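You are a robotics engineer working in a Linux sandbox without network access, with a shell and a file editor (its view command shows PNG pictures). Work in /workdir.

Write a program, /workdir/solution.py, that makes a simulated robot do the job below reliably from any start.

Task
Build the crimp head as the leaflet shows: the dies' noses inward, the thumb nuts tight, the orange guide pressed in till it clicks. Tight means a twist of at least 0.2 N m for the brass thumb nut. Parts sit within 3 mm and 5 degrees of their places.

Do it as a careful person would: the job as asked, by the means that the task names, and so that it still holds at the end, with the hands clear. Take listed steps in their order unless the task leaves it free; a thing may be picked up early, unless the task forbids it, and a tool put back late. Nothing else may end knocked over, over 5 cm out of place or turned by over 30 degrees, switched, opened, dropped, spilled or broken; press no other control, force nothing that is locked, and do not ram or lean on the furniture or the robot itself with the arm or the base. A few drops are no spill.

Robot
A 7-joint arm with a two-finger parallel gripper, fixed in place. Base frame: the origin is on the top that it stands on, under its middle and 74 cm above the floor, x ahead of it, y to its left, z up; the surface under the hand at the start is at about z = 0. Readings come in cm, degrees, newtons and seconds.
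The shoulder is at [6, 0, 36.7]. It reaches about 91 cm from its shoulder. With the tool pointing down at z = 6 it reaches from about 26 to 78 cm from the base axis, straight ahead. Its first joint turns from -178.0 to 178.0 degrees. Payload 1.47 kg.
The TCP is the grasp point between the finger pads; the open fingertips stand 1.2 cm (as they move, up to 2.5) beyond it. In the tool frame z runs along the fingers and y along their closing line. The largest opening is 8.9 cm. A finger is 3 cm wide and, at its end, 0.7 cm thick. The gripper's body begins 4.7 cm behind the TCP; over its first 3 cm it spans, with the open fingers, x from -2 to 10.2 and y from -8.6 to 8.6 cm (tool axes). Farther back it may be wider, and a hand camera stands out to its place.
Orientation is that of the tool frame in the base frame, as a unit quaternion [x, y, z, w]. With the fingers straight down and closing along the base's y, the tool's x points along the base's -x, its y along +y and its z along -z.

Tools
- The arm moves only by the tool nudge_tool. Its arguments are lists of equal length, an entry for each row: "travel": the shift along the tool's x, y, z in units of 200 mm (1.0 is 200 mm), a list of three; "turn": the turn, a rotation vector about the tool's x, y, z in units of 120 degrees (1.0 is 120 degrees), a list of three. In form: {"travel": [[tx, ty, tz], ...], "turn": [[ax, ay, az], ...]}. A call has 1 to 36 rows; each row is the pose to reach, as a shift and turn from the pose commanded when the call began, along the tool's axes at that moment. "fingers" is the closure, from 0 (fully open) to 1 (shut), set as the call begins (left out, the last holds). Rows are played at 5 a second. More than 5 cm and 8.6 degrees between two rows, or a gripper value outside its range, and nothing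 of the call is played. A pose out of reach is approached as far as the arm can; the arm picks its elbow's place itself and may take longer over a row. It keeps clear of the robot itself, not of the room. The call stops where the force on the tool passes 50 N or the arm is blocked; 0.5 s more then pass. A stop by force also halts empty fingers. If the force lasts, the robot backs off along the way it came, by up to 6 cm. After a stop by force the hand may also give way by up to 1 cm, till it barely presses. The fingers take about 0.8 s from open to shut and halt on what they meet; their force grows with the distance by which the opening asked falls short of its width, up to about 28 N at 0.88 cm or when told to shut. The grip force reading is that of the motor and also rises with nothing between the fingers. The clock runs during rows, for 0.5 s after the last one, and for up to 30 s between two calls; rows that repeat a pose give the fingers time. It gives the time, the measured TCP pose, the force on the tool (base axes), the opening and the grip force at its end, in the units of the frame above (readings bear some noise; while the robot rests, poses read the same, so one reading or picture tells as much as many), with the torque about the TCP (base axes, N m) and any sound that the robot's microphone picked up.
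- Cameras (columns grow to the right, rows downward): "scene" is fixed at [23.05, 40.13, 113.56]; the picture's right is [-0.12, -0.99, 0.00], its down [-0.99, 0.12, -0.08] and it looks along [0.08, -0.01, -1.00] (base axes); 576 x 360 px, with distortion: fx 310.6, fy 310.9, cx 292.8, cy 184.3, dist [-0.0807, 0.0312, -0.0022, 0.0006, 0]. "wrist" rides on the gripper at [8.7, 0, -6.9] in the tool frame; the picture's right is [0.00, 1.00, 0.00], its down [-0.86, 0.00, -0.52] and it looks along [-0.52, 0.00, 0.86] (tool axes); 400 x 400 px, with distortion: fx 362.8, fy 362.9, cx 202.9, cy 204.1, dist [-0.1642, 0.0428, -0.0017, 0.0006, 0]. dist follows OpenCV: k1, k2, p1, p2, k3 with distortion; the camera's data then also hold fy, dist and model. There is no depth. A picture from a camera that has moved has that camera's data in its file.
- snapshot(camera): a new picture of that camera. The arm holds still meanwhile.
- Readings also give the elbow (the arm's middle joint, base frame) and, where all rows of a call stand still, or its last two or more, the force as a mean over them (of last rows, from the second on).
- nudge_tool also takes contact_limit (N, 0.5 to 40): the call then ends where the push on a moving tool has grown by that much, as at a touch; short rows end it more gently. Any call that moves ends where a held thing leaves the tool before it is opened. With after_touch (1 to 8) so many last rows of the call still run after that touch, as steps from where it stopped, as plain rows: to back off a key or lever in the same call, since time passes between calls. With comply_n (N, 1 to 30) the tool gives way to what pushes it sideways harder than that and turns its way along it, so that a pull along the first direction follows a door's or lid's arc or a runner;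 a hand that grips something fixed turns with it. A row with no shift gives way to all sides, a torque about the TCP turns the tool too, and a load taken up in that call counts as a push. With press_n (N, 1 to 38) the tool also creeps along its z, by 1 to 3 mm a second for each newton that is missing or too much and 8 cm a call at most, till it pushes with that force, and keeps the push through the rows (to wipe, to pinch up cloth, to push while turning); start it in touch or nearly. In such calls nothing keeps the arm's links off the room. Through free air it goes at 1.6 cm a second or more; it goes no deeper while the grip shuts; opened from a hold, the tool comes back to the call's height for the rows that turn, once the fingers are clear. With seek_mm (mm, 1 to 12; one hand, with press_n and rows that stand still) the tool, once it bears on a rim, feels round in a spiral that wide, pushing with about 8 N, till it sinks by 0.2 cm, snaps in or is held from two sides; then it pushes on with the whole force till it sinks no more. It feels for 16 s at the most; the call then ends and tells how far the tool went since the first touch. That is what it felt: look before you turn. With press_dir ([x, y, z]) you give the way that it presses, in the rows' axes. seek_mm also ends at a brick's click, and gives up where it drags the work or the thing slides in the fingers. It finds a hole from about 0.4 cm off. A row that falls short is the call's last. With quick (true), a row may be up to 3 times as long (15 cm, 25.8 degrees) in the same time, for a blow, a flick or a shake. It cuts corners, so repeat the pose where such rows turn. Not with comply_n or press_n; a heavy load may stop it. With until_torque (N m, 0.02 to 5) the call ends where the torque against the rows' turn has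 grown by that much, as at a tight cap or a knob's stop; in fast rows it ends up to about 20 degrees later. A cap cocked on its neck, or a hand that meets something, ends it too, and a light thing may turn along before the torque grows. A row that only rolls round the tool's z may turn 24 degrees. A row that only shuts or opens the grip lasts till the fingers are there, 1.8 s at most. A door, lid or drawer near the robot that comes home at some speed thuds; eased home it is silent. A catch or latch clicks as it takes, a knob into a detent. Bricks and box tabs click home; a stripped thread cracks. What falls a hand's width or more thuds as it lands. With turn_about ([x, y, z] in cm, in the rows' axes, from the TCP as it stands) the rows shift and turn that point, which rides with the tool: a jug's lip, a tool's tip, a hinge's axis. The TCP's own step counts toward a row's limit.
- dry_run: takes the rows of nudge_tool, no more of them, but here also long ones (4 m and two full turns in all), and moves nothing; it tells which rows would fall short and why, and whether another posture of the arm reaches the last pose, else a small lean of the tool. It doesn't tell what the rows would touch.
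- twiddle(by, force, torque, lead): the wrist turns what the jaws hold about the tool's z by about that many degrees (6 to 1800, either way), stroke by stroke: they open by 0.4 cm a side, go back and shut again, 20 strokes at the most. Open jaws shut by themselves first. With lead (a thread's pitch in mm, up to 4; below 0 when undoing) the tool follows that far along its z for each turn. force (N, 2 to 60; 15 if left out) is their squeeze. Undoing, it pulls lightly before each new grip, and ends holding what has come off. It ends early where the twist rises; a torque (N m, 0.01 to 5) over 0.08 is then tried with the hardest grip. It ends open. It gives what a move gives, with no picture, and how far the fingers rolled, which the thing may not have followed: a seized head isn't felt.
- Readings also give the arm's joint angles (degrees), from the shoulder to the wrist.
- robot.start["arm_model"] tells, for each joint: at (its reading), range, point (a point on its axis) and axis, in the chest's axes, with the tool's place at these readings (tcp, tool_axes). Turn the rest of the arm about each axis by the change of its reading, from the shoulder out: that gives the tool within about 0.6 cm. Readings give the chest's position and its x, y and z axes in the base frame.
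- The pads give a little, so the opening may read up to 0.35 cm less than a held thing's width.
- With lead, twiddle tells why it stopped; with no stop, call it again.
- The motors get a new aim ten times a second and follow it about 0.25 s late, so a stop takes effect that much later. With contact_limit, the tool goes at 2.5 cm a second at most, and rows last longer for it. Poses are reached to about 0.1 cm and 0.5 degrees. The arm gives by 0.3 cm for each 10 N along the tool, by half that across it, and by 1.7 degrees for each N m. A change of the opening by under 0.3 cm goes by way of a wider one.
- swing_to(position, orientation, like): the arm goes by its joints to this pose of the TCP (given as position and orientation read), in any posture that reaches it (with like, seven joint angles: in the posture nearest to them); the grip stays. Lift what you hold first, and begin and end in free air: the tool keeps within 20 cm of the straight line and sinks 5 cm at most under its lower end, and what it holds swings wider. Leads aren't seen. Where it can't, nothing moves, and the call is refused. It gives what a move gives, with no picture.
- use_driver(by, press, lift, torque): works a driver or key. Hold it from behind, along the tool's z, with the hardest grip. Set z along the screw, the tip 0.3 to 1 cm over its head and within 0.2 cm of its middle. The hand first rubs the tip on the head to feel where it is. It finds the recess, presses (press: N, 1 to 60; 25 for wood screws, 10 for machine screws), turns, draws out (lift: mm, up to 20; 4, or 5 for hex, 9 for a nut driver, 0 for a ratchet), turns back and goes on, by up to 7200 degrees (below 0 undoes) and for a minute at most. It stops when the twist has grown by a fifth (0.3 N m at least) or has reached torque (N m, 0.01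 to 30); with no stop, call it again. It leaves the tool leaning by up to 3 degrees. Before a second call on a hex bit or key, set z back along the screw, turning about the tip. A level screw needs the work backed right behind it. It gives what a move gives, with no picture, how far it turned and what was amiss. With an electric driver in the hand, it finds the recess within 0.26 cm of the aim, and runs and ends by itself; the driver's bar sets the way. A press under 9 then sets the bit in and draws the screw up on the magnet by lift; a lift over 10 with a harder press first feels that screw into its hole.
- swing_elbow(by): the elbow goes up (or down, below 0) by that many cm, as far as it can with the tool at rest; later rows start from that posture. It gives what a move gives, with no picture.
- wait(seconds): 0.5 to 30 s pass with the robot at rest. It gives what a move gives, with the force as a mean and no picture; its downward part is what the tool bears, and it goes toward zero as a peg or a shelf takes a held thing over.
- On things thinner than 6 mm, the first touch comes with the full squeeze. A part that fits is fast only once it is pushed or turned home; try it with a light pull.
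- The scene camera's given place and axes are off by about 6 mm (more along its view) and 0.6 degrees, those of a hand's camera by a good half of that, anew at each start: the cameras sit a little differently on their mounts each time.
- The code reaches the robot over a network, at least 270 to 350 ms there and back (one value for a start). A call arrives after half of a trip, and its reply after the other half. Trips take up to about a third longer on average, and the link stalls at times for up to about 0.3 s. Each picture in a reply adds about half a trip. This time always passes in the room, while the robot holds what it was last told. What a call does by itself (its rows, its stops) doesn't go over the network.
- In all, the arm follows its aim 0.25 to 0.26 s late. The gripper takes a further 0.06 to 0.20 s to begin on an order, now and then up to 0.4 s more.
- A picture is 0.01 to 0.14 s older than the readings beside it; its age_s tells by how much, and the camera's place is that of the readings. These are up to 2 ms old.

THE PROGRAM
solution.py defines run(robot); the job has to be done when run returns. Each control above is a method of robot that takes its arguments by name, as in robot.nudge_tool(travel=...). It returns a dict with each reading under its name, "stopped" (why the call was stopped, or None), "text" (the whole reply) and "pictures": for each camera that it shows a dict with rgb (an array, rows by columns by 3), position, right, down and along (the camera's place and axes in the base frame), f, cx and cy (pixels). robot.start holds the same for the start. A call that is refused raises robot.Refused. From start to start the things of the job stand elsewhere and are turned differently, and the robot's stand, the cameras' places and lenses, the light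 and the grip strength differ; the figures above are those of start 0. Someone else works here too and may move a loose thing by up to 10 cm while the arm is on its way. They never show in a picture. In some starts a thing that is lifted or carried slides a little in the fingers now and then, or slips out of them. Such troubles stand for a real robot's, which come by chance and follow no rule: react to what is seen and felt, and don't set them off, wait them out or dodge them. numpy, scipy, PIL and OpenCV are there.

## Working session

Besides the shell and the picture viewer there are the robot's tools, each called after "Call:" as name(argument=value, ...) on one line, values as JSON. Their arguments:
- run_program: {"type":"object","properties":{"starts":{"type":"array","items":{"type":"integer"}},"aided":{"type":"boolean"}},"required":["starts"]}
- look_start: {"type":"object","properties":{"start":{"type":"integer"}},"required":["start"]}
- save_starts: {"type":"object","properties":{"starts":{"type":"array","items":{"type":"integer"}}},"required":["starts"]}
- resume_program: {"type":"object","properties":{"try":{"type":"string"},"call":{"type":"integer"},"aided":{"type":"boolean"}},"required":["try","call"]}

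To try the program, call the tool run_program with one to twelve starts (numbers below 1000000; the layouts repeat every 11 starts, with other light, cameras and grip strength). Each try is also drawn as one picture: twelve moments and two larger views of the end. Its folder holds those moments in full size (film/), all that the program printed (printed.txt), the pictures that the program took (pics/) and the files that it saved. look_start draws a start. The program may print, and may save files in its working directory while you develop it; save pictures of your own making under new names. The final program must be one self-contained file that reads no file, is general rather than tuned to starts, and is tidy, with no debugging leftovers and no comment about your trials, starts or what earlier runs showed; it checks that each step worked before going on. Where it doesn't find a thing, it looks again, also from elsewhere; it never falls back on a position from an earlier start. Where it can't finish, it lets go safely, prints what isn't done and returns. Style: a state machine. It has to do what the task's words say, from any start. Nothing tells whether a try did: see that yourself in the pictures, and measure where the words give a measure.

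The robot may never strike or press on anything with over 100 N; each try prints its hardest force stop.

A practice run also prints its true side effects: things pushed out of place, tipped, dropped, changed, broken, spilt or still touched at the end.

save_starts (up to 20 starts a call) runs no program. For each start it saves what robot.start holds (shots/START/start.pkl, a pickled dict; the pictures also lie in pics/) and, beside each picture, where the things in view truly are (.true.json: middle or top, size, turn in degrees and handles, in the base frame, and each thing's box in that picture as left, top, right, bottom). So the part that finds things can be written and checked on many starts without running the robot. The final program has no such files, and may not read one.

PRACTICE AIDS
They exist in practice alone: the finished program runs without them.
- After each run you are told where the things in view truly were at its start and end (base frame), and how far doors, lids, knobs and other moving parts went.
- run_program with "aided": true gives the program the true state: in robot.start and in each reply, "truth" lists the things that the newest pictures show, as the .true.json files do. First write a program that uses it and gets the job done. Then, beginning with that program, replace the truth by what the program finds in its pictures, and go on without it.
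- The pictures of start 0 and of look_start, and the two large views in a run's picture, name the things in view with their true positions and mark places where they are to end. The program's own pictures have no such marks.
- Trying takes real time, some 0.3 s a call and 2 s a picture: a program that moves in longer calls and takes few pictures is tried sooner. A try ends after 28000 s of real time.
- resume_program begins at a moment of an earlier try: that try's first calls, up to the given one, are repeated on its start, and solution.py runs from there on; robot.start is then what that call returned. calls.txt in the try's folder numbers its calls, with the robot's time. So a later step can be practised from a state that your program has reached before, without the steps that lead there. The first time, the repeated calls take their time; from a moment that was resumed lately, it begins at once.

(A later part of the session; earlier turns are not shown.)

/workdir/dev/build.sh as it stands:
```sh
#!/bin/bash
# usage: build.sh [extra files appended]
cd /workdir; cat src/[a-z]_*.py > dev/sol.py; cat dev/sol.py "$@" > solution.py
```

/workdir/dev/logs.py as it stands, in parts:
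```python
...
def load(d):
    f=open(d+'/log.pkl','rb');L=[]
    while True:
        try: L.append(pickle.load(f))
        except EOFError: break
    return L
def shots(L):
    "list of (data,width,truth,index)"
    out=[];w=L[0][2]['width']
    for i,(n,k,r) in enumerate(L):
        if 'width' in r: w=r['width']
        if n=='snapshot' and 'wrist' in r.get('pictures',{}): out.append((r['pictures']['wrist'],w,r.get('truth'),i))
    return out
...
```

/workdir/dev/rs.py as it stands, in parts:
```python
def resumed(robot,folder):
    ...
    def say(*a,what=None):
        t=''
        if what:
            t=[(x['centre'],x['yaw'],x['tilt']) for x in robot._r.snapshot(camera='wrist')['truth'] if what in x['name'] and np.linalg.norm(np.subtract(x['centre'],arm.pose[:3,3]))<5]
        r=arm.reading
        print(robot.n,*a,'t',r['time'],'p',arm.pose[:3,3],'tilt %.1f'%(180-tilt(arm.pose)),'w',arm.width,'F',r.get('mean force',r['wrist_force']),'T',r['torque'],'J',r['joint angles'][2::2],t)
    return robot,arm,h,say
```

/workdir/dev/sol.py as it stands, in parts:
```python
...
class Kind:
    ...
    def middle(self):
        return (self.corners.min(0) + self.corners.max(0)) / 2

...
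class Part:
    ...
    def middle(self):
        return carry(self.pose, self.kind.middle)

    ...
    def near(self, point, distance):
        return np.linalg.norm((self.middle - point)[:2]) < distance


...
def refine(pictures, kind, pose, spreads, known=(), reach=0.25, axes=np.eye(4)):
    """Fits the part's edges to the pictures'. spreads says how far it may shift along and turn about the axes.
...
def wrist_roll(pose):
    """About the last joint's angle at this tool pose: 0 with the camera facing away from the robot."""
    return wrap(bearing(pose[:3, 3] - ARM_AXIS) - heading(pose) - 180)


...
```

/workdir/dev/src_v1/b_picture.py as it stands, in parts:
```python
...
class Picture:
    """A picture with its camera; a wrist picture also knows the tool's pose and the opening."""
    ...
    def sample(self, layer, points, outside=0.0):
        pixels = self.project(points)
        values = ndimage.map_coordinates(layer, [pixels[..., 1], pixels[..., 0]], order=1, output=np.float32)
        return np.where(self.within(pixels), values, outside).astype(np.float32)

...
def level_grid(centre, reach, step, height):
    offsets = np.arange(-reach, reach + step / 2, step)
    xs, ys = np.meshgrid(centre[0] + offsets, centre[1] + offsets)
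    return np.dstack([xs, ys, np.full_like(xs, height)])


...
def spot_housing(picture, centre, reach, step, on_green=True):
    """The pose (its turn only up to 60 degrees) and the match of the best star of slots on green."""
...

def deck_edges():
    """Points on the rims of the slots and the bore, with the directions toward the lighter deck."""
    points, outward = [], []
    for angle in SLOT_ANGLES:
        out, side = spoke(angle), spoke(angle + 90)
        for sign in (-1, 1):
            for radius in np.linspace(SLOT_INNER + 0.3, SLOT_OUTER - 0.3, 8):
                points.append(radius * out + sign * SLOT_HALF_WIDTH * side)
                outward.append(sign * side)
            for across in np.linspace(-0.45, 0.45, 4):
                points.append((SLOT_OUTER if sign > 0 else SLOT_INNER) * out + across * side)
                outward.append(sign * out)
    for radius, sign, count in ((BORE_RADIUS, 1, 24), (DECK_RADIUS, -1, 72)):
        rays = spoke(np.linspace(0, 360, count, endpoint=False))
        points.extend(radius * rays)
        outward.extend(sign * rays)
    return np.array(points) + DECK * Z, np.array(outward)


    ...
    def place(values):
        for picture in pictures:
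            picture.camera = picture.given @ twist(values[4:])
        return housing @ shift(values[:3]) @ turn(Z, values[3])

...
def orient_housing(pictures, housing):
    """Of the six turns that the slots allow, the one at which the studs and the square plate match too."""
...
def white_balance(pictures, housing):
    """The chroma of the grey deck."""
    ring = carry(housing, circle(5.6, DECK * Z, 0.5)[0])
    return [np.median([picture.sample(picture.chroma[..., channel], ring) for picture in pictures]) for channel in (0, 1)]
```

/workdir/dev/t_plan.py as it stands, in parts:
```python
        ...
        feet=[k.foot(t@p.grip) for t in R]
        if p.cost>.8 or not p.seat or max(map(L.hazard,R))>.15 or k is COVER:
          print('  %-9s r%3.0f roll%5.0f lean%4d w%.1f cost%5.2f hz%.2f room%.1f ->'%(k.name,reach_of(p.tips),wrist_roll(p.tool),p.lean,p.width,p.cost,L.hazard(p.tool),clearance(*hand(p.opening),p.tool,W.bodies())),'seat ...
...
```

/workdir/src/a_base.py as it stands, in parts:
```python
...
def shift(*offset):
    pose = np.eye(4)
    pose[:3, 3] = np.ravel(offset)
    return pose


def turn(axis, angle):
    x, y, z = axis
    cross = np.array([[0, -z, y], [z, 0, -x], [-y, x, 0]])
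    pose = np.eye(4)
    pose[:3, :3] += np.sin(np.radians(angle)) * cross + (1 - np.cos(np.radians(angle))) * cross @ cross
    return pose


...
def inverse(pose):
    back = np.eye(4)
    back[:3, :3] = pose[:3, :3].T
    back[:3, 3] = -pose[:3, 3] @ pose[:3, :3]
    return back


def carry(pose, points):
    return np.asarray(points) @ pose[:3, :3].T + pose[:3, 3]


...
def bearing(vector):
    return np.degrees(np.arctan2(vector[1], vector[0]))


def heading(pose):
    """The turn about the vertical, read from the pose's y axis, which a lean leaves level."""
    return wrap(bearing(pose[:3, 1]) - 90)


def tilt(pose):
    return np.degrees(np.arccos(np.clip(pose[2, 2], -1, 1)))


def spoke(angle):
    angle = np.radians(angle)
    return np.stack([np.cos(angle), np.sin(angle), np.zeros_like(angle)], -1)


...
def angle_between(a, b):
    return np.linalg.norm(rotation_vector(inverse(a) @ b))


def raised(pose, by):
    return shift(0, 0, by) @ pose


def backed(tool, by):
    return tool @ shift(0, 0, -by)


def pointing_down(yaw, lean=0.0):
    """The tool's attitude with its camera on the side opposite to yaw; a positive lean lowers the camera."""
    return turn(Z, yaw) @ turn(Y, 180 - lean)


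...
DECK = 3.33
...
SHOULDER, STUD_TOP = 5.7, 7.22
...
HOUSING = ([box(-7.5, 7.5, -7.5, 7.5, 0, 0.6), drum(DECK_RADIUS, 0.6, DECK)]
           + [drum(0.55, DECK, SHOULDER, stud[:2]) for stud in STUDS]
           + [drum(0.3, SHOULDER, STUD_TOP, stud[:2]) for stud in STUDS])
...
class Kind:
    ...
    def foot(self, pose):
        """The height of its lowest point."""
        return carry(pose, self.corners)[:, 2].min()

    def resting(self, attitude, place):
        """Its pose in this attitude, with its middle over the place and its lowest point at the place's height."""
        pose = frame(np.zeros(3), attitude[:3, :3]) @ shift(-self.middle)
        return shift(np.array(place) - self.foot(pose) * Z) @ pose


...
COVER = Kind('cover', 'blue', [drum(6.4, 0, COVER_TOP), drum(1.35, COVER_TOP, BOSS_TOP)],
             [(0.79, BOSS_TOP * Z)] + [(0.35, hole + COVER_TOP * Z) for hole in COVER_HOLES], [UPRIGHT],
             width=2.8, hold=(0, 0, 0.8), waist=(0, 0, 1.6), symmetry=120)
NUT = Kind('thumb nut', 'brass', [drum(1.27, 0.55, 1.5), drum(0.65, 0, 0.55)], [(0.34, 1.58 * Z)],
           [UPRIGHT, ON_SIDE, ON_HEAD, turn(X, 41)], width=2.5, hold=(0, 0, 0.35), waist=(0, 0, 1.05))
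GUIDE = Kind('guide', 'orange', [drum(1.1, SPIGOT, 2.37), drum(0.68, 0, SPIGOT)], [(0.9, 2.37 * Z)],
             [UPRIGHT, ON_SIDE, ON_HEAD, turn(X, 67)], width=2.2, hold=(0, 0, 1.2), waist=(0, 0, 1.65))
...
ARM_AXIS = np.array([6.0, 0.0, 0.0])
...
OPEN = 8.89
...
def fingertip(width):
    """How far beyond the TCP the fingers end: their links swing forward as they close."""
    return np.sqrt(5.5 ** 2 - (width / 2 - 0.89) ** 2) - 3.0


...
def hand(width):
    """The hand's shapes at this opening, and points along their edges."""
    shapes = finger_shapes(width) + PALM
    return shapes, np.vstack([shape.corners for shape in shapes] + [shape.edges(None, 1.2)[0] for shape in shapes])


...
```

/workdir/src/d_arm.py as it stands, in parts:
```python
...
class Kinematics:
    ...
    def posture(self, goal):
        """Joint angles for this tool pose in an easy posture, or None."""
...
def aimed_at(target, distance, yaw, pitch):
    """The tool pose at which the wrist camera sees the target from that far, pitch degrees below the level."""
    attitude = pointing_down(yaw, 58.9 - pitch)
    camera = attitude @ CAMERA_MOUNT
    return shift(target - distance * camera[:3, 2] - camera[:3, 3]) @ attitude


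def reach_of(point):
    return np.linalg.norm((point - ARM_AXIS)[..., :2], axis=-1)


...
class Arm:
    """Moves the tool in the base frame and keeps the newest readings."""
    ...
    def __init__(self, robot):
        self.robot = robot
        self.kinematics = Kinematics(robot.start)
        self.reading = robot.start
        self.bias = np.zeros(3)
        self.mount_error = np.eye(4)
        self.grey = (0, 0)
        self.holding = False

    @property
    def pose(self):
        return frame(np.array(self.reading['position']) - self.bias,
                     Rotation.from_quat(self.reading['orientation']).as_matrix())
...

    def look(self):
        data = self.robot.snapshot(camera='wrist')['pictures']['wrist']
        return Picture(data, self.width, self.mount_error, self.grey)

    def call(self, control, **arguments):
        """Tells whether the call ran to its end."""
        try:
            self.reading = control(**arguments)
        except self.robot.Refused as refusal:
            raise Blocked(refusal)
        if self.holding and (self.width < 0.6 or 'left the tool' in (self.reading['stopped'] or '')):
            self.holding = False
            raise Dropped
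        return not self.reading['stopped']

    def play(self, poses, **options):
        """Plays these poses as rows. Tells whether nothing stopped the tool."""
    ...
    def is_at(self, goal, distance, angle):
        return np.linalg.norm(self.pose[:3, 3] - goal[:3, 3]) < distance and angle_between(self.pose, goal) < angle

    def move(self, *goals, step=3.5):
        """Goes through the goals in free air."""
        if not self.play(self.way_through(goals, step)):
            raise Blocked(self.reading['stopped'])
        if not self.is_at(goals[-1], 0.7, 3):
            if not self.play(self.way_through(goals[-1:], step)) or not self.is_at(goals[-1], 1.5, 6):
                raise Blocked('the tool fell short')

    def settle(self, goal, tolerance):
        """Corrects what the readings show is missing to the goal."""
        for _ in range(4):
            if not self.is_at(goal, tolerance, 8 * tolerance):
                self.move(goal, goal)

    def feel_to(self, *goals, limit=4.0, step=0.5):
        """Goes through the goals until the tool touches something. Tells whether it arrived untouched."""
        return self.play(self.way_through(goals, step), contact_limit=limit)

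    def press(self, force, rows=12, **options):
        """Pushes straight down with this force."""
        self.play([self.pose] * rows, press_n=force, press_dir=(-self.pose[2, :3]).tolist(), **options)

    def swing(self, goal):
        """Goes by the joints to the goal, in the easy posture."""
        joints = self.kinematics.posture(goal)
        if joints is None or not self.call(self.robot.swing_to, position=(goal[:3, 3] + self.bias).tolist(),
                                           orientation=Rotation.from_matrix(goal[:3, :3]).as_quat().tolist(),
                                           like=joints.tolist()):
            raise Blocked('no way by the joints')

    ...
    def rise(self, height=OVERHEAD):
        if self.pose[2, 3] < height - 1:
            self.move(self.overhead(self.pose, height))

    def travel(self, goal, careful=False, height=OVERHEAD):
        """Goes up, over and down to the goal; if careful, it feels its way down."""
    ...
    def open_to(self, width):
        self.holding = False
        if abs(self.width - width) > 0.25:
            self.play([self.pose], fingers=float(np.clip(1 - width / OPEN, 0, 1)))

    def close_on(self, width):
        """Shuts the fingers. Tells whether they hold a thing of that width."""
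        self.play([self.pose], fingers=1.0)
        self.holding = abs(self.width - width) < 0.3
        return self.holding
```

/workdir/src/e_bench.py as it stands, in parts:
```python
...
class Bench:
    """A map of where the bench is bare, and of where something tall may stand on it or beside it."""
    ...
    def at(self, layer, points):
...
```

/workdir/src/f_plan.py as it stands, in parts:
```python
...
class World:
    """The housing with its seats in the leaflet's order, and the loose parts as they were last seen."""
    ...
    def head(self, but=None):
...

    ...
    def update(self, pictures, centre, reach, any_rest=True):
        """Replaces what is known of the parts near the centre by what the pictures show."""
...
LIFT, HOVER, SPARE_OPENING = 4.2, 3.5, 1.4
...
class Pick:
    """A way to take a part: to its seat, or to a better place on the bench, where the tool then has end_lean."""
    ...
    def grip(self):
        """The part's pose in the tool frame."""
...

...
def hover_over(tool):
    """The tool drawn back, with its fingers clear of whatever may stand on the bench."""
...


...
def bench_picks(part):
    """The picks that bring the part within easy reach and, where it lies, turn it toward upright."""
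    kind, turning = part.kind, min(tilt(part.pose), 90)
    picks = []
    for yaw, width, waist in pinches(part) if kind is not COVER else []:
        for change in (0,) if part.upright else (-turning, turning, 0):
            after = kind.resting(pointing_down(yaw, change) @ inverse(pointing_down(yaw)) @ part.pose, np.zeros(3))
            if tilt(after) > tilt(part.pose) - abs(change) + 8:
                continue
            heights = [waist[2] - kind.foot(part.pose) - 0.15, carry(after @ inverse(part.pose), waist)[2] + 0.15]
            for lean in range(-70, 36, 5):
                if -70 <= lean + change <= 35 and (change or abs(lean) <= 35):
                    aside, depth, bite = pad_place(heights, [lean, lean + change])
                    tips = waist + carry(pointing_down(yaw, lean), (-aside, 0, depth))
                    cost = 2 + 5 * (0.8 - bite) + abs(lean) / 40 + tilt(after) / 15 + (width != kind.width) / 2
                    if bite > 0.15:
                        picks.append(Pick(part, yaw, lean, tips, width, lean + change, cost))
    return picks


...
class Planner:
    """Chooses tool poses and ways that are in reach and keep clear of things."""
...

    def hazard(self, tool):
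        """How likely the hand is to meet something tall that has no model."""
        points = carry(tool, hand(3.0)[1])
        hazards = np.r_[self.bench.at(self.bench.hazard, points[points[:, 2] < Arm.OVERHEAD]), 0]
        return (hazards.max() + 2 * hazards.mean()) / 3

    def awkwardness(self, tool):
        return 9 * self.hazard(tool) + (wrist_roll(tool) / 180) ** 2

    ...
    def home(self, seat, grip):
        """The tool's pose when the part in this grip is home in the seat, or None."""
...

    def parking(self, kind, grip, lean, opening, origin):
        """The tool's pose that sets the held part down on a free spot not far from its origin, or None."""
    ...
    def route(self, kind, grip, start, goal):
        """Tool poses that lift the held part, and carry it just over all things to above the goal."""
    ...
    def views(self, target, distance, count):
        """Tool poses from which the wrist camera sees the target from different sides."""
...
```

```bash
cd /workdir && ls src && python3 - <<'E'
p='src/f_plan.py';s=open(p).read()
old="""                    picks += [Pick(part, yaw, lean, tips, width, lean + change, cost)] * (bite > 0.15)
"""
assert old in s
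s=s.replace(old,"""                    if bite > 0.15:
                        picks.append(Pick(part, yaw, lean, tips, width, lean + change, cost))
""")
open(p,'w').write(s)
p='src/e_bench.py';s=open(p).read().rstrip('\n')+'\n\n\n';open(p,'w').write(s)
E
dev/build.sh; time python3 dev/t_plan.py
```

```text
a_base.py
b_picture.py
c_parts.py
d_arm.py
e_bench.py
f_plan.py
START 11
  bush      r 47 roll   15 lean   0 w2.0 cost 1.06 hz0.12 room4.9 -> seat r 38 roll   -0 hz0.00 maxhz0.12 feet 4.3 8.0 5.8 n18 t 0.2 0.0 0.1
  die       r 73 roll   59 lean -10 w1.2 cost 3.27 hz0.09 room9.0 -> park r 53 roll    0 hz0.00 maxhz0.24 feet 4.3 4.3 4.3 n15 t 0.3 0.3 0.1
  cover     r 31 roll    0 lean   0 w2.8 cost 0.00 hz0.00 room3.5 -> seat r 38 roll  -48 hz0.00 maxhz0.00 feet 4.5 8.6 8.3 n14 t 0.0 0.0 0.1
START 12
  die       r 52 roll   89 lean   0 w1.2 cost 1.17 hz0.08 room9.0 -> seat r 32 roll  -65 hz0.00 maxhz0.08 feet 4.2 8.0 6.5 n18 t 0.1 0.0 0.1
  die       r 58 roll  -74 lean   0 w1.2 cost 1.59 hz0.14 room3.7 -> seat r 36 roll  -55 hz0.00 maxhz0.19 feet 4.2 8.0 8.0 n15 t 0.1 0.0 0.0
  die       r 69 roll -108 lean   0 w1.2 cost 2.09 hz0.15 room9.0 -> seat r 33 roll   66 hz0.00 maxhz0.15 feet 4.2 8.0 6.5 n25 t 0.0 0.0 0.1
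  die       r 69 roll  131 lean   0 w1.2 cost 4.38 hz0.37 room9.0 -> seat r 36 roll   56 hz0.21 maxhz0.42 feet 4.2 6.5 6.5 n18 t 0.1 0.0 0.1
  cover     r 18 roll   15 lean  10 w2.8 cost 0.68 hz0.00 room1.5 -> seat r 34 roll    2 hz0.00 maxhz0.00 feet 4.6 8.7 8.7 n10 t 1.4 0.0 0.1
START 13
  bush      r 49 roll    0 lean   0 w2.0 cost 0.99 hz0.10 room0.9 -> seat r 39 roll   -3 hz0.00 maxhz0.10 feet 4.2 4.2 4.2 n8 t 0.1 0.0 0.0
  die       r 45 roll  -13 lean   0 w1.2 cost 1.54 hz0.17 room1.5 -> seat r 41 roll   63 hz0.00 maxhz0.17 feet 4.2 6.4 6.4 n10 t 0.0 0.0 0.1
  die       r 72 roll  -40 lean -30 w1.2 cost 2.95 hz0.01 room1.3 -> park r 62 roll    0 hz0.01 maxhz0.01 feet 4.2 4.2 4.2 n6 t 0.2 0.1 0.0
  die       r 64 roll   -0 lean   0 w1.2 cost 0.80 hz0.09 room9.0 -> seat r 37 roll  123 hz0.00 maxhz0.09 feet 4.2 7.9 6.4 n20 t 0.0 0.0 0.1
  die       r 74 roll -145 lean  20 w3.6 cost 4.56 hz0.03 room3.1 -> park r 58 roll    0 hz0.00 maxhz0.04 feet 4.2 4.2 4.2 n23 t 0.3 0.2 0.1
  cover     r 15 roll    0 lean  15 w2.8 cost 1.00 hz0.00 room2.8 -> seat r 40 roll   10 hz0.00 maxhz0.00 feet 4.4 8.5 8.2 n14 t 0.7 0.0 0.1
  thumb nut r 38 roll -120 lean   0 w2.5 cost 1.04 hz0.02 room1.6 -> seat r 44 roll  -85 hz0.00 maxhz0.02 feet 4.6 8.9 8.6 n9 t 0.4 0.0 0.1
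  thumb nut r 37 roll   15 lean   0 w2.5 cost 2.02 hz0.22 room9.0 -> seat r 39 roll  -88 hz0.00 maxhz0.22 feet 4.4 9.3 8.2 n16 t 0.2 0.0 0.1
  thumb nut r 78 roll  -15 lean -30 w2.5 cost 5.90 hz0.26 room9.0 -> park r 62 roll    0 hz0.01 maxhz0.26 feet 4.2 4.2 4.2 n9 t 2.7 0.1 0.0
START 47
  die       r 71 roll   67 lean   0 w1.2 cost 0.86 hz0.05 room0.8 -> seat r 43 roll   55 hz0.00 maxhz0.05 feet 4.3 6.5 6.5 n18 t 0.1 0.0 0.1
  die       r 64 roll  -60 lean   0 w1.2 cost 1.13 hz0.10 room3.6 -> seat r 42 roll  -57 hz0.00 maxhz0.10 feet 4.3 8.0 8.0 n14 t 0.1 0.0 0.1
  die       r 45 roll   64 lean   0 w1.2 cost 1.33 hz0.06 room0.6 -> seat r 39 roll -117 hz0.00 maxhz0.06 feet 4.3 6.5 6.5 n23 t 0.1 0.0 0.1
  die       r 77 roll   -7 lean -15 w1.2 cost 3.22 hz0.09 room2.6 -> park r 41 roll    0 hz0.01 maxhz0.09 feet 4.3 4.3 4.3 n20 t 0.5 0.1 0.1
  die       r 74 roll   -7 lean -35 w1.2 cost 3.94 hz0.12 room9.0 -> park r 39 roll    0 hz0.00 maxhz0.12 feet 4.3 4.3 4.3 n20 t 0.3 0.1 0.1
  cover     r 18 roll   -0 lean  10 w2.8 cost 0.67 hz0.00 room9.0 -> seat r 41 roll  -39 hz0.00 maxhz0.00 feet 4.5 8.7 8.3 n15 t 1.6 0.0 0.1
START 15
  die       r 61 roll  -78 lean   0 w1.2 cost 1.15 hz0.09 room9.0 -> seat r 44 roll   13 hz0.00 maxhz0.09 feet 4.2 8.0 8.0 n16 t 0.1 0.0 0.1
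  die       r 66 roll    7 lean -25 w1.2 cost 2.67 hz0.00 room9.0 -> park r 63 roll    0 hz0.00 maxhz0.00 feet 4.2 4.2 4.2 n3 t 0.3 0.1 0.0
  die       r 64 roll    0 lean   0 w1.2 cost 0.99 hz0.11 room9.0 -> seat r 43 roll  -42 hz0.00 maxhz0.11 feet 4.2 8.0 8.0 n15 t 0.1 0.0 0.1
  die       r 36 roll -137 lean   0 w1.2 cost 3.10 hz0.22 room1.8 -> seat r 38 roll  131 hz0.00 maxhz0.21 feet 4.2 6.5 6.5 n35 t 0.4 0.0 0.3
  die       r 78 roll   13 lean -20 w1.2 cost 3.52 hz0.11 room2.5 -> park r 61 roll    0 hz0.03 maxhz0.11 feet 4.2 4.2 4.2 n10 t 0.5 0.1 0.0
  die       r 73 roll  -23 lean -35 w1.2 cost 3.85 hz0.11 room9.0 -> park r 62 roll   31 hz0.00 maxhz0.11 feet 4.2 4.2 4.2 n10 t 0.2 0.1 0.0
  cover     r 19 roll    0 lean   5 w2.8 cost 0.33 hz0.00 room1.1 -> seat r 40 roll  -29 hz0.00 maxhz0.00 feet 4.5 8.5 8.3 n14 t 0.4 0.0 0.1
START 16
  die       r 51 roll  -63 lean   0 w1.2 cost 0.82 hz0.06 room4.5 -> seat r 37 roll -147 hz0.00 maxhz0.06 feet 4.2 6.4 6.4 n15 t 0.1 0.0 0.1
  die       r 53 roll   50 lean   0 w1.2 cost 0.95 hz0.09 room9.0 -> seat r 40 roll  -84 hz0.00 maxhz0.09 feet 4.2 6.4 6.4 n18 t 0.0 0.0 0.1
  die       r 25 roll   36 lean   0 w1.2 cost 2.04 hz0.22 room1.5 -> seat r 40 roll  -94 hz0.00 maxhz0.22 feet 4.2 7.9 6.4 n19 t 0.0 0.0 0.1
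  cover     r 16 roll   14 lean  15 w2.8 cost 1.04 hz0.00 room1.7 -> seat r 40 roll    9 hz0.00 maxhz0.00 feet 4.5 8.6 8.3 n13 t 0.8 0.0 0.1
  thumb nut r 48 roll   30 lean   0 w2.5 cost 1.67 hz0.18 room2.6 -> seat r 45 roll  -86 hz0.00 maxhz0.18 feet 4.4 8.3 8.3 n14 t 0.5 0.0 0.1
  thumb nut r 77 roll  -30 lean -20 w2.5 cost 4.03 hz0.11 room2.0 -> park r 57 roll   30 hz0.01 maxhz0.11 feet 4.2 4.2 4.2 n12 t 6.3 0.2 0.0
  thumb nut r 76 roll -150 lean  15 w2.5 cost 4.63 hz0.04 room9.0 -> park r 62 roll   30 hz0.01 maxhz0.09 feet 4.2 4.2 4.2 n24 t 2.3 0.2 0.1
START 17
  die       r 53 roll  -47 lean   0 w1.2 cost 0.98 hz0.09 room2.5 -> seat r 38 roll  -40 hz0.00 maxhz0.10 feet 4.3 6.5 6.5 n9 t 0.1 0.0 0.0
  die       r 62 roll  -33 lean   0 w1.2 cost 1.12 hz0.12 room9.0 -> seat r 36 roll   71 hz0.00 maxhz0.12 feet 4.3 8.0 6.5 n18 t 0.0 0.0 0.1
  die       r 31 roll  -75 lean   0 w1.2 cost 1.32 hz0.11 room2.4 -> seat r 35 roll  -98 hz0.00 maxhz0.11 feet 4.3 6.5 6.5 n11 t 0.0 0.0 0.1
  cover     r 18 roll   15 lean  10 w2.8 cost 0.68 hz0.00 room1.0 -> seat r 36 roll   16 hz0.00 maxhz0.00 feet 4.6 8.5 8.3 n11 t 0.8 0.0 0.1
  thumb nut r 37 roll -105 lean   0 w2.5 cost 2.48 hz0.20 room1.6 -> seat r 34 roll  -86 hz0.00 maxhz0.20 feet 4.7 8.3 8.3 n8 t 0.3 0.0 0.0
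START 18
  die       r 39 roll  -72 lean   0 w1.2 cost 1.14 hz0.09 room4.5 -> seat r 38 roll  -23 hz0.00 maxhz0.09 feet 4.3 6.5 6.5 n11 t 0.1 0.0 0.1
  die       r 54 roll   47 lean   0 w1.2 cost 1.18 hz0.12 room9.0 -> seat r 35 roll  -91 hz0.00 maxhz0.12 feet 4.3 6.5 6.5 n23 t 0.1 0.0 0.1
  die       r 71 roll   -9 lean   0 w1.2 cost 3.46 hz0.16 room3.1 -> park r 51 roll   30 hz0.00 maxhz0.16 feet 4.3 4.3 4.3 n12 t 0.2 0.1 0.0
  cover     r 29 roll   15 lean   0 w2.8 cost 0.03 hz0.00 room1.6 -> seat r 35 roll    4 hz0.00 maxhz0.00 feet 4.5 11.4 8.3 n15 t 0.1 0.0 0.1
  thumb nut r 63 roll  -30 lean   0 w2.5 cost 0.87 hz0.09 room9.0 -> seat r 33 roll  -89 hz0.00 maxhz0.09 feet 4.5 8.7 8.3 n18 t 0.2 0.0 0.1
  thumb nut r 74 roll -135 lean  10 w2.5 cost 4.83 hz0.14 room9.0 -> park r 52 roll   30 hz0.01 maxhz0.14 feet 4.3 4.3 4.3 n22 t 1.4 0.2 0.0
START 41
  die       r 50 roll   89 lean   0 w1.2 cost 0.96 hz0.05 room2.7 -> seat r 34 roll   55 hz0.00 maxhz0.05 feet 4.2 6.5 6.5 n12 t 0.0 0.0 0.0
  die       r 67 roll -129 lean   0 w1.2 cost 2.24 hz0.14 room9.0 -> seat r 35 roll  -75 hz0.00 maxhz0.13 feet 4.2 6.5 6.5 n18 t 0.0 0.0 0.1
  cover     r 21 roll    0 lean   0 w2.8 cost 0.00 hz0.00 room9.0 -> seat r 36 roll  -34 hz0.00 maxhz0.00 feet 4.6 8.6 8.3 n12 t 0.0 0.0 0.1
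  thumb nut r 71 roll -135 lean   0 w2.5 cost 2.85 hz0.19 room9.0 -> seat r 40 roll  -83 hz0.00 maxhz0.19 feet 4.5 8.3 8.3 n17 t 0.5 0.0 0.0
  thumb nut r 22 roll   61 lean  10 w2.5 cost 4.44 hz0.00 room0.3 -> park r 31 roll   30 hz0.00 maxhz0.00 feet 11.0 11.0 4.2 n6 t 0.8 0.1 0.0
  guide     r 17 roll   44 lean  15 w2.2 cost 2.49 hz0.00 room1.9 -> park r 31 roll   30 hz0.00 maxhz0.00 feet 4.2 4.2 4.2 n9 t 0.5 0.1 0.0
START 20
  bush      r 44 roll  -75 lean   0 w2.0 cost 2.44 hz0.19 room0.7 -> seat r 42 roll    2 hz0.00 maxhz0.18 feet 4.1 7.1 4.1 n10 t 0.3 0.0 0.0
  die       r 61 roll  -14 lean   0 w1.2 cost 2.31 hz0.26 room9.0 -> seat r 45 roll  -22 hz0.00 maxhz0.26 feet 4.1 4.9 4.9 n11 t 0.1 0.0 0.0
  die       r 73 roll  -24 lean -20 w1.2 cost 2.70 hz0.02 room1.5 -> park r 57 roll    0 hz0.00 maxhz0.02 feet 4.1 4.1 4.1 n11 t 0.2 0.1 0.0
  die       r 27 roll   16 lean   0 w1.2 cost 3.53 hz0.39 room2.8 -> seat r 45 roll -146 hz0.00 maxhz0.39 feet 4.1 6.4 6.4 n23 t 0.4 0.0 0.1
  die       r 37 roll  -93 lean   0 w1.2 cost 3.63 hz0.26 room0.6 -> seat r 43 roll  -79 hz0.00 maxhz0.26 feet 6.4 7.9 6.4 n8 t 0.3 0.0 0.0
  die       r 76 roll -164 lean  15 w1.2 cost 4.22 hz0.02 room4.3 -> park r 58 roll  -30 hz0.00 maxhz0.02 feet 4.1 4.1 4.1 n21 t 0.2 0.1 0.0
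  cover     r 32 roll    0 lean   0 w2.8 cost 0.00 hz0.00 room4.5 -> seat r 42 roll  -10 hz0.00 maxhz0.00 feet 4.4 8.4 8.2 n14 t 0.0 0.0 0.1
  thumb nut r 53 roll   45 lean   0 w2.5 cost 0.85 hz0.08 room4.8 -> seat r 40 roll  -85 hz0.00 maxhz0.08 feet 4.3 8.2 8.2 n17 t 0.3 0.0 0.1
  thumb nut r 48 roll  -60 lean   0 w2.5 cost 1.38 hz0.13 room1.2 -> seat r 47 roll  -87 hz0.00 maxhz0.13 feet 4.6 8.2 8.2 n9 t 0.2 0.0 0.0
  thumb nut r 79 roll  -15 lean -20 w2.5 cost 4.88 hz0.21 room9.0 -> park r 58 roll   30 hz0.00 maxhz0.21 feet 4.1 4.1 4.1 n12 t 2.7 0.1 0.0
START 21
  die       r 35 roll    2 lean   0 w1.2 cost 2.10 hz0.23 room3.3 -> seat r 40 roll  -85 hz0.00 maxhz0.23 feet 4.2 7.9 6.4 n17 t 0.0 0.0 0.1
  die       r 68 roll  -20 lean   0 w1.2 cost 4.37 hz0.48 room9.0 -> seat r 40 roll   86 hz0.00 maxhz0.48 feet 4.2 6.4 6.4 n18 t 0.1 0.0 0.1
  cover     r 18 roll   15 lean  10 w2.8 cost 0.68 hz0.00 room1.3 -> seat r 40 roll   17 hz0.00 maxhz0.00 feet 4.5 8.6 8.3 n13 t 0.4 0.0 0.1
real	1m2.376s
user	1m1.603s
sys	0m0.768s
```

```bash
cd /workdir && grep -h -m2 '^0\.' runs/007_start*/printed.txt | cut -c1-60 | paste - - ; python3 - <<'E'
p='src/f_plan.py';s=open(p).read()
a=s.index("    def hazard(self, tool):");b=s.index("    def awkwardness")
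s=s[:a]+s[b:]
s=s.replace("9 * self.hazard(tool)","9 * self.bench.danger(tool)")
open(p,'w').write(s)
p='src/e_bench.py';s=open(p).read().rstrip('\n')
s+='''

    def danger(self, tool):
        """How likely the hand is to meet something tall there, from 0 to 1."""
        points = carry(tool, hand(3.0)[1])
        hazards = np.r_[self.at(self.hazard, points[points[:, 2] < Arm.OVERHEAD]), 0]
        return (hazards.max() + 2 * hazards.mean()) / 3


'''
open(p,'w').write(s)
p='dev/t_plan.py';s=open(p).read().replace('L.hazard','L.bench.danger');open(p,'w').write(s)
E
cat > src/g_job.py <<'E'
# ---------------------------------------------------------------------------------- the job

TIGHT = 0.35
# Views of the housing: the tool's yaw against the outward direction, the distance and the pitch.
CLOSE_VIEWS = [(180, 21, 83), (90, 19, 59), (-80, 21, 48), (-150, 30, 66)]
# Views of the bench: the target's reach and its azimuth against the housing's, the distance and the pitch.
WIDE_VIEWS = [(24, -24, 48, 65), (46, -22, 45, 85), (68, -14, 44, 90), (68, 14, 44, 90), (46, 22, 45, 85),
              (24, 24, 48, 65), (38, 0, 46, 72)]
OTHER_VIEWS = [(25, -45, 44, 70), (42, -8, 36, 95), (58, -8, 36, 80), (76, 0, 38, 80), (58, 12, 36, 80),
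               (42, 12, 36, 95), (48, 42, 40, 80), (30, 55, 42, 75), (30, 95, 42, 75), (20, 0, 40, 55)]


class State(Enum):
    FIND_HOUSING = auto()
    CALIBRATE = auto()
    SURVEY = auto()
    CHOOSE = auto()
    APPROACH = auto()
    GRASP = auto()
    BRING = auto()
    INSERT = auto()
    START_THREAD = auto()
    TIGHTEN = auto()
    CLICK_IN = auto()
    VERIFY = auto()
    BACK_OUT = auto()
    SET_DOWN = auto()
    LOOK_AGAIN = auto()
    SEARCH = auto()
    RECOVER = auto()
    INSPECT = auto()
    GIVE_UP = auto()
    DONE = auto()


class Job:
    """The state machine. Each state is the method of its name, which returns the next state."""
    PATIENCE = 12           # how often a state may come round before one more part is in its seat

    def __init__(self, robot):
        self.robot, self.arm = robot, Arm(robot)
        self.housing = self.bench = self.world = self.planner = None
        self.pick = self.grip = self.home = self.place = None
        self.visits = Counter()

    def run(self):
        state = State.FIND_HOUSING
        while state is not State.DONE:
            self.visits[state] += 1
            if self.visits[state] > self.PATIENCE:
                state = State.GIVE_UP
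            note('STATE', state.name)
            try:
                state = getattr(self, state.name.lower())()
            except (Blocked, Dropped) as trouble:
                note('TROUBLE', repr(trouble))
                state = State.RECOVER

    @property
    def kind(self):
        return self.pick.part.kind

    @property
    def outward(self):
        return bearing(self.housing[:3, 3] - ARM_AXIS)

    @property
    def shortfall(self):
        """How far the held part still is above its home."""
        return (self.arm.pose @ self.grip)[2, 3] - self.pick.seat.pose[2, 3]

    # ---- getting to know the bench

    def find_housing(self):
        scene = Picture(self.robot.start['pictures']['scene'])
        housing, match = spot_housing(scene, (35, 10), 50, 0.3)
        guess = housing[:3, 3] - ARM_AXIS if match > 0.7 else 38 * spoke(bearing_of_bench(scene))
        self.arm.move(raised(self.arm.pose, max(0, 36 - self.arm.pose[2, 3])))
        for offset in (0, 30, -30, 60, -60):
            target = ARM_AXIS + carry(turn(Z, offset), guess)
            for picture in self.take([aimed_at(target, 46, bearing(guess) + offset + 180, 72)]):
                housing, match = spot_housing(picture, target, 25, 0.2)
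                note('housing', match, housing[:3, 3])
                if match > 0.6:
                    self.housing, picture.grey = housing, white_balance([picture], housing)
                    self.bench = Bench([picture], housing, [(HOUSING, housing)])
                    return State.CALIBRATE
        return State.GIVE_UP

    def calibrate(self):
        deck, again = self.housing[:3, 3] + DECK * Z, 12 * (self.visits[State.CALIBRATE] - 1) % 36
        sides = [[aimed_at(deck, distance, self.outward + side * (yaw + again), pitch) for yaw, distance, pitch in CLOSE_VIEWS]
                 for side in (1, -1)]
        note('sides', [np.round([self.bench.danger(view) for view in views], 2) for views in sides])
        pictures = self.take(min(sides, key=lambda views: sum(map(self.bench.danger, views))))
        if len(pictures) < 3:
            return State.CALIBRATE
        self.arm.bias += self.arm.pose[:3, 3] - pictures[-1].tool[:3, 3]
        housing, _ = spot_housing(pictures[0], deck, 3, 0.1, on_green=False)
        housing, mount_error, share = calibrate(pictures, housing)
        note('CAL', housing[:3, 3], share, self.arm.bias)
        self.arm.rise()
        if share < 0.75:
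            return State.FIND_HOUSING
        self.housing = orient_housing(pictures, housing)
        self.arm.mount_error, self.arm.grey = mount_error, white_balance(pictures, self.housing)
        self.world = World(self.housing)
        return State.SURVEY

    def survey(self):
        pictures = self.take_wide(WIDE_VIEWS)
        self.world.update(pictures, ARM_AXIS, 100, any_rest=False)
        self.bench = Bench(pictures, self.housing, self.world.head() + [part.body for part in self.world.loose])
        self.planner = Planner(self.arm.kinematics, self.world, self.bench)
        return State.CHOOSE

    def take(self, views):
        """Pictures from those of the views that are in reach."""
        pictures = []
        for view in views:
            if self.arm.kinematics.posture(view) is not None:
                self.arm.swing(view)
                pictures.append(self.arm.look())
        return pictures

    def take_wide(self, views):
        self.arm.rise()
        self.arm.open_to(OPEN)
        return self.take([aimed_at(ARM_AXIS + reach * spoke(self.outward + aside), distance, self.outward + aside + 180, pitch)
                          for reach, aside, distance, pitch in views])

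    def take_close(self, target, distance, count):
        """Pictures of the target from several sides."""
        pictures = []
        self.arm.rise()
        self.arm.open_to(OPEN)
        for view in self.planner.views(target, distance, count):
            self.go_to(view)
            pictures.append(self.arm.look())
        return pictures

    def go_to(self, tool, height=Arm.OVERHEAD):
        self.arm.travel(tool, self.bench.danger(tool) > 0.2, height)

    # ---- fetching a part

    def choose(self):
        seats = self.world.open_seats
        if not seats:
            return State.INSPECT
        self.pick = self.planner.pick([part for part in self.world.loose if part.kind is seats[0].kind])
        return State.APPROACH if self.pick else State.SEARCH

    def approach(self):
        """Goes to just over the part, and plans anew from how it is seen to lie there."""
        pick, self.place = self.pick, self.pick.part.middle
        note('pick', pick)
        self.world.loose.remove(pick.part)
        self.planner.failed.append(pick.tool)
        self.go_to(pick.hover)
        self.planner.failed.pop()
        self.arm.open_to(max(pick.opening, 5))
        self.world.update([self.arm.look()], self.place, 5)
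        parts = [part for part in self.world.loose if part.kind is pick.part.kind and part.near(self.place, 2)]
        self.pick = self.planner.pick(parts, near=pick.tool)
        note('pick', self.pick)
        if not self.pick:
            return State.LOOK_AGAIN
        return State.GRASP if self.arm.is_at(self.pick.hover, 2.5, 20) else State.APPROACH

    def grasp(self):
        pick, arm = self.pick, self.arm
        arm.open_to(pick.opening)
        if arm.feel_to(pick.hover, backed(pick.tool, HOVER), pick.tool):
            arm.settle(pick.tool, 0.08)
            if arm.close_on(pick.width) and self.measure_grip():
                self.world.loose.remove(pick.part)
                return State.BRING if pick.seat else State.SET_DOWN
        self.planner.failed.append(pick.tool)
        self.let_go(pick.opening)
        return State.LOOK_AGAIN

    def measure_grip(self):
        """Sees where the part, still on the bench, has come to lie between the pads. Tells whether it is there."""
        picture = self.arm.look()
        pose = picture.tool @ self.pick.grip
        pose = raised(pose, self.kind.foot(self.pick.part.pose) - self.kind.foot(pose))
        pose, share = refine([picture], self.kind, pose, [0.4, 0.1, 0, 0, 0, 5 * (self.kind is COVER)],
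                             reach=0.3, axes=turn(Z, heading(picture.tool)))
        self.grip = inverse(picture.tool) @ pose
        note('grip', share, self.grip[:3, 3] - self.pick.grip[:3, 3], self.arm.width)
        return share > 0.35

    def has_slid(self):
        """Looks at the held part; where it has moved between the pads, takes that as its grip."""
        picture = self.arm.look()
        expected = picture.tool @ self.grip
        _, stay = refine([picture], self.kind, expected, np.zeros(6))
        pose, share = refine([picture], self.kind, expected, [0.6, 0, 0.6, 0, 12, 0], reach=0.4, axes=picture.tool)
        note('slid', stay, share, (inverse(picture.tool) @ pose)[:3, 3] - self.grip[:3, 3], angle_between(pose, expected))
        if share < stay + 0.15:
            return stay < 0.3
        self.grip = inverse(picture.tool) @ pose
        return True

    def bring(self):
        seat = self.pick.seat
        self.home = self.planner.home(seat, self.grip)
        if self.home is None:
            return State.SET_DOWN
        self.arm.move(*self.planner.route(self.kind, self.grip, self.arm.pose, raised(self.home, seat.rim + 0.8)))
        return State.SET_DOWN if self.has_slid() else State.INSERT

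    def set_down(self):
        """Stands the held part on a free spot of the bench, to take it anew from there."""
        arm, pick = self.arm, self.pick
        tool = self.planner.parking(self.kind, self.grip, pick.end_lean, pick.opening, arm.pose[:3, 3] * [1, 1, 0])
        if tool is None:
            return State.GIVE_UP
        note('park', tool[:3, 3])
        if abs(tilt(tool) - tilt(arm.pose)) + abs(pick.end_lean - pick.lean) > 20:
            self.go_to(raised(tool, LIFT), height=20)
        else:
            arm.move(*self.planner.route(self.kind, self.grip, arm.pose, tool))
        self.has_slid()
        tool = raised(tool, self.world.level - self.kind.foot(tool @ self.grip))
        if arm.feel_to(raised(tool, 0.6)):
            arm.feel_to(raised(tool, -0.8), limit=3, step=0.15)
        pose = arm.pose @ self.grip
        note('down', self.kind.foot(pose) - self.world.level)
        if self.kind.foot(pose) > self.world.level + 0.9 and self.visits[State.SET_DOWN] % 3:
            self.planner.failed.append(tool)
            return State.SET_DOWN
        self.place = carry(pose, self.kind.middle)
        self.let_go(pick.opening)
        if tilt(pose) > 5:
            return State.LOOK_AGAIN
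        self.world.loose.append(Part(self.kind, self.kind.resting(turn(Z, heading(pose)), np.r_[self.place[:2], self.world.level]), 1))
        return State.CHOOSE

    def let_go(self, opening):
        self.arm.open_to(opening)
        self.arm.move(backed(self.arm.pose, HOVER), hover_over(self.arm.pose), step=1.5)

    # ---- fitting it

    def insert(self):
        arm, seat = self.arm, self.pick.seat
        over = raised(self.home, seat.rim + 0.25)
        if arm.feel_to(over, step=0.4):
            arm.settle(over, 0.03)
        note('over', self.shortfall, (inverse(self.home) @ arm.pose)[:3, 3])
        arm.press(5, comply_n=2)
        note('pressed', self.shortfall, (inverse(self.home) @ arm.pose)[:3, 3], angle_between(self.home, arm.pose))
        if self.shortfall > seat.rim - 0.2:
            arm.press(8, seek_mm=2.5)
            note('sought', self.shortfall, (inverse(self.home) @ arm.pose)[:3, 3])
        if self.shortfall > seat.rim - 0.2:
            return State.BACK_OUT
        if self.kind is NUT:
            return State.START_THREAD
        if self.kind is GUIDE:
            return State.CLICK_IN
        if self.shortfall > 0.12:
            arm.press(9, comply_n=2)
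            note('pressed more', self.shortfall, (inverse(self.home) @ arm.pose)[:3, 3])
        return State.VERIFY if self.shortfall < 0.25 else State.BACK_OUT

    def back_out(self):
        self.arm.move(raised(self.arm.pose, self.pick.seat.rim + 0.8 - self.shortfall), step=0.5)
        return State.BRING if self.visits[State.BACK_OUT] % 2 else State.SET_DOWN

    def start_thread(self):
        """Gives the nut half a turn, and tries with a light pull whether it has caught."""
        arm = self.arm
        arm.play([arm.pose @ turn(Z, angle) for angle in range(15, 181, 15)], press_n=6, comply_n=2)
        note('turned', self.shortfall, (inverse(self.home) @ arm.pose)[:3, 3])
        before = arm.pose
        arm.play([raised(before, 0.4)] * 4)
        note('pulled', self.shortfall, arm.reading['wrist_force'], arm.reading.get('mean force'))
        return State.TIGHTEN if arm.reading['wrist_force'][2] < -2.5 else State.BACK_OUT

    def tighten(self):
        arm, seat = self.arm, self.pick.seat
        height = self.shortfall + 0.1
        arm.open_to(self.kind.width + 0.9)
        tips = carry(seat.pose, self.kind.hold) + height * Z
        arm.move(backed(shift(tips) @ pointing_down(bearing(tips - ARM_AXIS) + 180), fingertip(self.kind.width)))
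        for _ in range(7):
            arm.call(self.robot.twiddle, by=1800, lead=1, torque=TIGHT)
            note('twiddled', self.shortfall, arm.reading.get('fingers rolled'), arm.reading['stopped'])
            if 'torque asked for' in (arm.reading['stopped'] or ''):
                return State.VERIFY
            if 'nothing' in (arm.reading['stopped'] or ''):
                break
        self.place = seat.pose[:3, 3]
        self.let_go(arm.width)
        return State.LOOK_AGAIN

    def click_in(self):
        for force in (10, 15, 20):
            if self.arm.has_heard('snap'):
                break
            self.arm.press(force, rows=8)
            note('clicking', force, self.shortfall)
        return State.VERIFY if self.arm.has_heard('snap') else State.BACK_OUT

    def verify(self):
        arm, seat = self.arm, self.pick.seat
        arm.open_to(max(arm.width, self.kind.width + 0.45))
        arm.move(raised(arm.pose, HOVER), step=1.2)
        arm.open_to(6.5)
        seat.filled = self.sits(seat, [arm.look()])
        self.place = seat.pose[:3, 3]
        if not seat.filled:
            seat.filled = self.sits(seat, self.take_close(self.place, 20, 2))
        if not seat.filled:
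            return State.LOOK_AGAIN
        self.visits.clear()
        self.planner.failed.clear()
        return State.CHOOSE

    def sits(self, seat, pictures):
        """Whether the pictures show the part home in its seat."""
        pose, share = refine(pictures, seat.kind, seat.pose, [0, 0, 0.5, 0, 0, 0], self.world.head(but=seat), reach=0.2)
        note('sits', seat.kind.name, share, pose[2, 3] - seat.pose[2, 3])
        return share > 0.35 and abs(pose[2, 3] - seat.pose[2, 3]) < 0.2

    # ---- troubles

    def look_again(self):
        """Looks from several sides round the place where a part was missed or lost."""
        target = np.r_[self.place[:2], self.world.level]
        self.world.update(self.take_close(target, 30, 3), target, 14)
        return State.CHOOSE

    def search(self):
        if self.visits[State.SEARCH] > 3:
            return State.GIVE_UP
        self.world.update(self.take_wide(WIDE_VIEWS if self.visits[State.SEARCH] % 2 else OTHER_VIEWS), ARM_AXIS, 100)
        return State.CHOOSE

    def recover(self):
        """After a drop or an unforeseen stop: gets the hand clear, then looks at what has happened."""
        self.place = carry(self.arm.pose, fingertip(self.arm.width) * Z)
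        self.arm.feel_to(raised(self.arm.pose, 3), limit=15)
        if self.planner is None:
            return State.FIND_HOUSING
        return State.SET_DOWN if self.arm.holding else State.LOOK_AGAIN

    # ---- the end

    def inspect(self):
        pictures = self.take_close(self.housing[:3, 3] + STUD_TOP * Z, 22, 2)
        self.arm.rise()
        for seat in self.world.seats:
            if seat.kind in (COVER, NUT, GUIDE) and not self.sits(seat, pictures):
                print(f'The {seat.kind.name} does not look right in its seat.')
        print('The crimp head is built.')
        return State.DONE

    def give_up(self):
        try:
            if self.arm.holding:
                self.arm.feel_to(raised(self.arm.pose, self.world.level - self.kind.foot(self.arm.pose @ self.grip)), step=0.25)
                self.let_go(self.pick.opening)
            self.arm.rise()
        except (Blocked, Dropped):
            print('The hand could not be taken clear.')
        missing = Counter(seat.kind.name for seat in self.world.seats if not seat.filled) if self.world else {}
        print('Not done:', ', '.join(f'{count} x {name}' for name, count in missing.items()) or 'the housing was not found')
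        return State.DONE


def run(robot):
    Job(robot).run()
E
python3 - <<'E'
p='/workdir/src/b_picture.py';s=open(p).read()
s=s.replace('''def deck_edges():''','''def bearing_of_bench(picture):
    """The direction from the arm in which the picture shows the green bench."""
    ground = level_grid(ARM_AXIS, 75, 2, 0).reshape(-1, 3)
    green = (picture.sample(picture.greenness, ground) > 0.16) & (abs(reach_of(ground) - 50) < 25)
    return bearing(np.median(ground[green], axis=0) - ARM_AXIS) if green.any() else 0


def deck_edges():''')
open(p,'w').write(s)
p='/workdir/src/d_arm.py';s=open(p).read()
s=s.replace('''        self.holding = False

    @property
    def pose''','''        self.holding = False
        self.sounds = ''

    @property
    def pose''')
s=s.replace('''        if self.holding and (self.width < 0.6''','''        self.sounds += str(self.reading.get('heard', ''))
        if self.holding and (self.width < 0.6''')
s=s.replace('''    def look(self):''','''    def has_heard(self, sound):
        """Whether that sound has come since the fingers last shut."""
        return sound in self.sounds

    def look(self):''')
s=s.replace('''        self.play([self.pose], fingers=1.0)
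''','''        self.play([self.pose], fingers=1.0)
        self.sounds = ''
''')
open(p,'w').write(s)
E
python3 - <<'E'
import sys;sys.path.insert(0,'/workdir/dev')
from logs import *
for d in ('008_start11','009_start22'):
    L=load('/workdir/runs/'+d)
    for i,(n,k,r) in enumerate(L):
        if 'heard' in r.get('text',''): print(d,i,n,{a:b for a,b in k.items() if a not in('travel','turn')},{a:b for a,b in r.items() if 'heard' in a or 'sound' in a},r['stopped'])
E
```

```text
0.8561495 [34.3 23.4  0. ] True [38.9, -15.7, 0.7, 133.3, 0.	0.83896875 [34.7 24.4  0. ]
0.8318719 [41.2 -1.5  0. ] True [-1.2, -18.5, -1.2, 135.7, -	0.8510483 [40.2 -0.1  0. ]
0.55793273 [43.39  6.8   0.  ] True [12.6, -13.2, -2.2, 131.	0.91099787 [44.59  5.    0.  ]
0.8706993 [45.1 10.8  0. ] True [16.6, -8.3, -1.1, 126.0, -0	0.8467984 [44.3  9.8  0. ]
0.8714026 [39.4 19.8  0. ] True [31.1, -11.6, -0.4, 129.5, 0	0.8775671 [40.  19.8  0. ]
0.85612535 [41.5 11.1  0. ] True [19.2, -14.7, -1.7, 132.3, 	0.85261166 [40.3  9.7  0. ]
0.8204482 [35.2 20.1  0. ] True [35.5, -18.3, -0.8, 135.6, -	0.85948026 [35.  20.3  0. ]
0.82116425 [39.7 24.6  0. ] True [34.6, -5.9, 1.5, 123.6, 0.	0.8459267 [40.1 25.2  0. ]
0.8422477 [40.6 20.4  0. ] True [29.6, -8.8, 0.9, 126.6, 0.3	0.8202865 [39.8 20.   0. ]
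0.53070205 [37.88 20.68  0.  ] True [31.9, -13.0, 0.9, 130.7	0.85838646 [34.68 21.48  0.  ]
0.5802598 [27.68 31.21  0.  ] True [52.9, -13.1, 2.1, 130.9,	0.8571918 [35.28 28.21  0.  ]
008_start11 25 nudge_tool {} {'heard': 'thud'} stopped in row 11: the held thing left the tool; the commanded pose is now the measured one
008_start11 100 nudge_tool {} {'heard': 'thud'} stopped in row 11: the held thing left the tool; the commanded pose is now the measured one
009_start22 333 nudge_tool {'contact_limit': 4.0} {'heard': 'snap'} stopped in row 9: the force on the tool changed by as much as was asked; the commanded pose now lies on the row's line, as far along as the tool got
```

```bash
cd /workdir && df -h . | tail -1; du -sh runs; ls runs/009_start22/pics | head -8; head -8 runs/009_start22/calls.txt | cut -c1-150; python3 - <<'E'
import sys;sys.path.insert(0,'/workdir/dev')
from logs import *
import glob
L=load('runs/009_start22');S=shots(L)
fs=sorted(glob.glob('runs/009_start22/pics/*wrist.png'));print(len(S),len(fs),[s[3] for s in S[:5]],fs[:5])
print([np.array_equal(cv2.imread(f)[:,:,::-1],S[0][0]['rgb']) for f in fs[:3]], S[0][0].keys())
E
```

```text
/dev/vda        252G  1.9G   80G   3% /
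313M	runs
000_scene.json
000_scene.png
000_wrist.json
000_wrist.png
003_wrist.json
003_wrist.png
006_wrist.json
006_wrist.png
1 1.2 s nudge_tool
2 4.3 s swing_to
3 4.6 s snapshot
4 7.2 s swing_to
5 7.6 s snapshot
6 10.7 s swing_to
7 11.0 s snapshot
8 15.4 s swing_to
101 102 [3, 5, 7, 9, 11] ['runs/009_start22/pics/000_wrist.png', 'runs/009_start22/pics/003_wrist.png', 'runs/009_start22/pics/006_wrist.png', 'runs/009_start22/pics/008_wrist.png', 'runs/009_start22/pics/011_wrist.png']
[False, True, False] dict_keys(['position', 'right', 'down', 'along', 'f', 'cx', 'cy', 'fy', 'dist', 'model', 'age_s', 'rgb'])
```

```bash
cd /workdir && cat > dev/trace.py <<'E'


# ---- development harness
import pickle, time, traceback
np.set_printoptions(precision=2, suppress=True, linewidth=200)
_T = {'n': 0, 't': 0, 'f': None, 'job': None}


def note(*a):
    def fmt(x):
        if isinstance(x, Pick):
            return '<%s m%.2f at %s tilt%.0f roll%.0f lean%d>%d w%.1f c%.1f %s>' % (x.part.kind.name, x.part.match, x.part.middle, tilt(x.part.pose), wrist_roll(x.tool), x.lean, x.end_lean, x.width, x.cost, 'seat%d' % _T['job'].world.seats.index(x.seat) if x.seat else 'bench')
        return '%.2f' % x if isinstance(x, (float, np.floating)) else str(x)
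    print('%4d %6.1f' % (_T['n'], _T['t']), *map(fmt, a), file=_T['f'], flush=True)


class Recorder:
    def __init__(s, robot):
        s._r = robot; s.start = robot.start; s.Refused = robot.Refused; s._f = open('log.pkl', 'wb'); pickle.dump(('start', {}, robot.start), s._f)
        _T['f'] = open('notes.txt', 'w')

    def __getattr__(s, name):
        def call(**k):
            _T['n'] += 1
            try:
                r = getattr(s._r, name)(**k)
            except s._r.Refused as e:
                note('   REFUSED', name, e); pickle.dump((name, k, {'refused': str(e)}), s._f); raise
            pickle.dump((name, k, r), s._f); s._f.flush(); _T['t'] = r.get('time', _T['t'])
            odd = [l.split(';')[0] for l in r['text'].split('\n') if not l.startswith(('time', 'position', 'orientation', 'wrist_force', 'torque:', 'width', 'finger_force', 'joint', 'elbow', 'chest', 'taken', 'stops so far', 'every row', 'mean force', 'fingers rolled', 'strokes'))]
            if odd:
                note('   ', name, r.get('position'), r.get('width'), r.get('wrist_force'), ' | '.join(odd).replace('the force on the tool changed by as much as was asked', 'touch'))
            j = r.get('joint angles')
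            if j and (abs(j[2]) > 45 or abs(j[4]) > 100 or abs(j[6]) > 176): note('    posture', name, j)
            return r
        return call


_update = World.update


def _logged_update(self, pictures, centre, reach, any_rest=True):
    t = time.process_time(); old = list(self.loose)
    _update(self, pictures, centre, reach, any_rest)
    note('  seen (%.1fs)' % (time.process_time() - t), *['%s%s t%.0f m%.2f;' % (p.kind.name, np.round(p.middle[:2], 1), tilt(p.pose), p.match) for p in self.loose if p not in old], 'gone', [p.kind.name for p in old if p not in self.loose])


World.update = _logged_update


def run(robot):
    job = _T['job'] = Job(Recorder(robot))
    try:
        job.run()
    except Exception:
        note(traceback.format_exc()); print(traceback.format_exc()[-600:])
    if job.world:
        pickle.dump((job.housing, job.arm.mount_error, job.arm.bias, job.arm.grey), open('cal.pkl', 'wb'))
    print('calls', _T['n'], 'time', _T['t'])
E
dev/build.sh dev/trace.py && python3 -c "import solution" && python3 -m pyflakes dev/sol.py 2>&1 | grep -v "'note'" | head
```

```text
python3.13: No module named pyflakes
```

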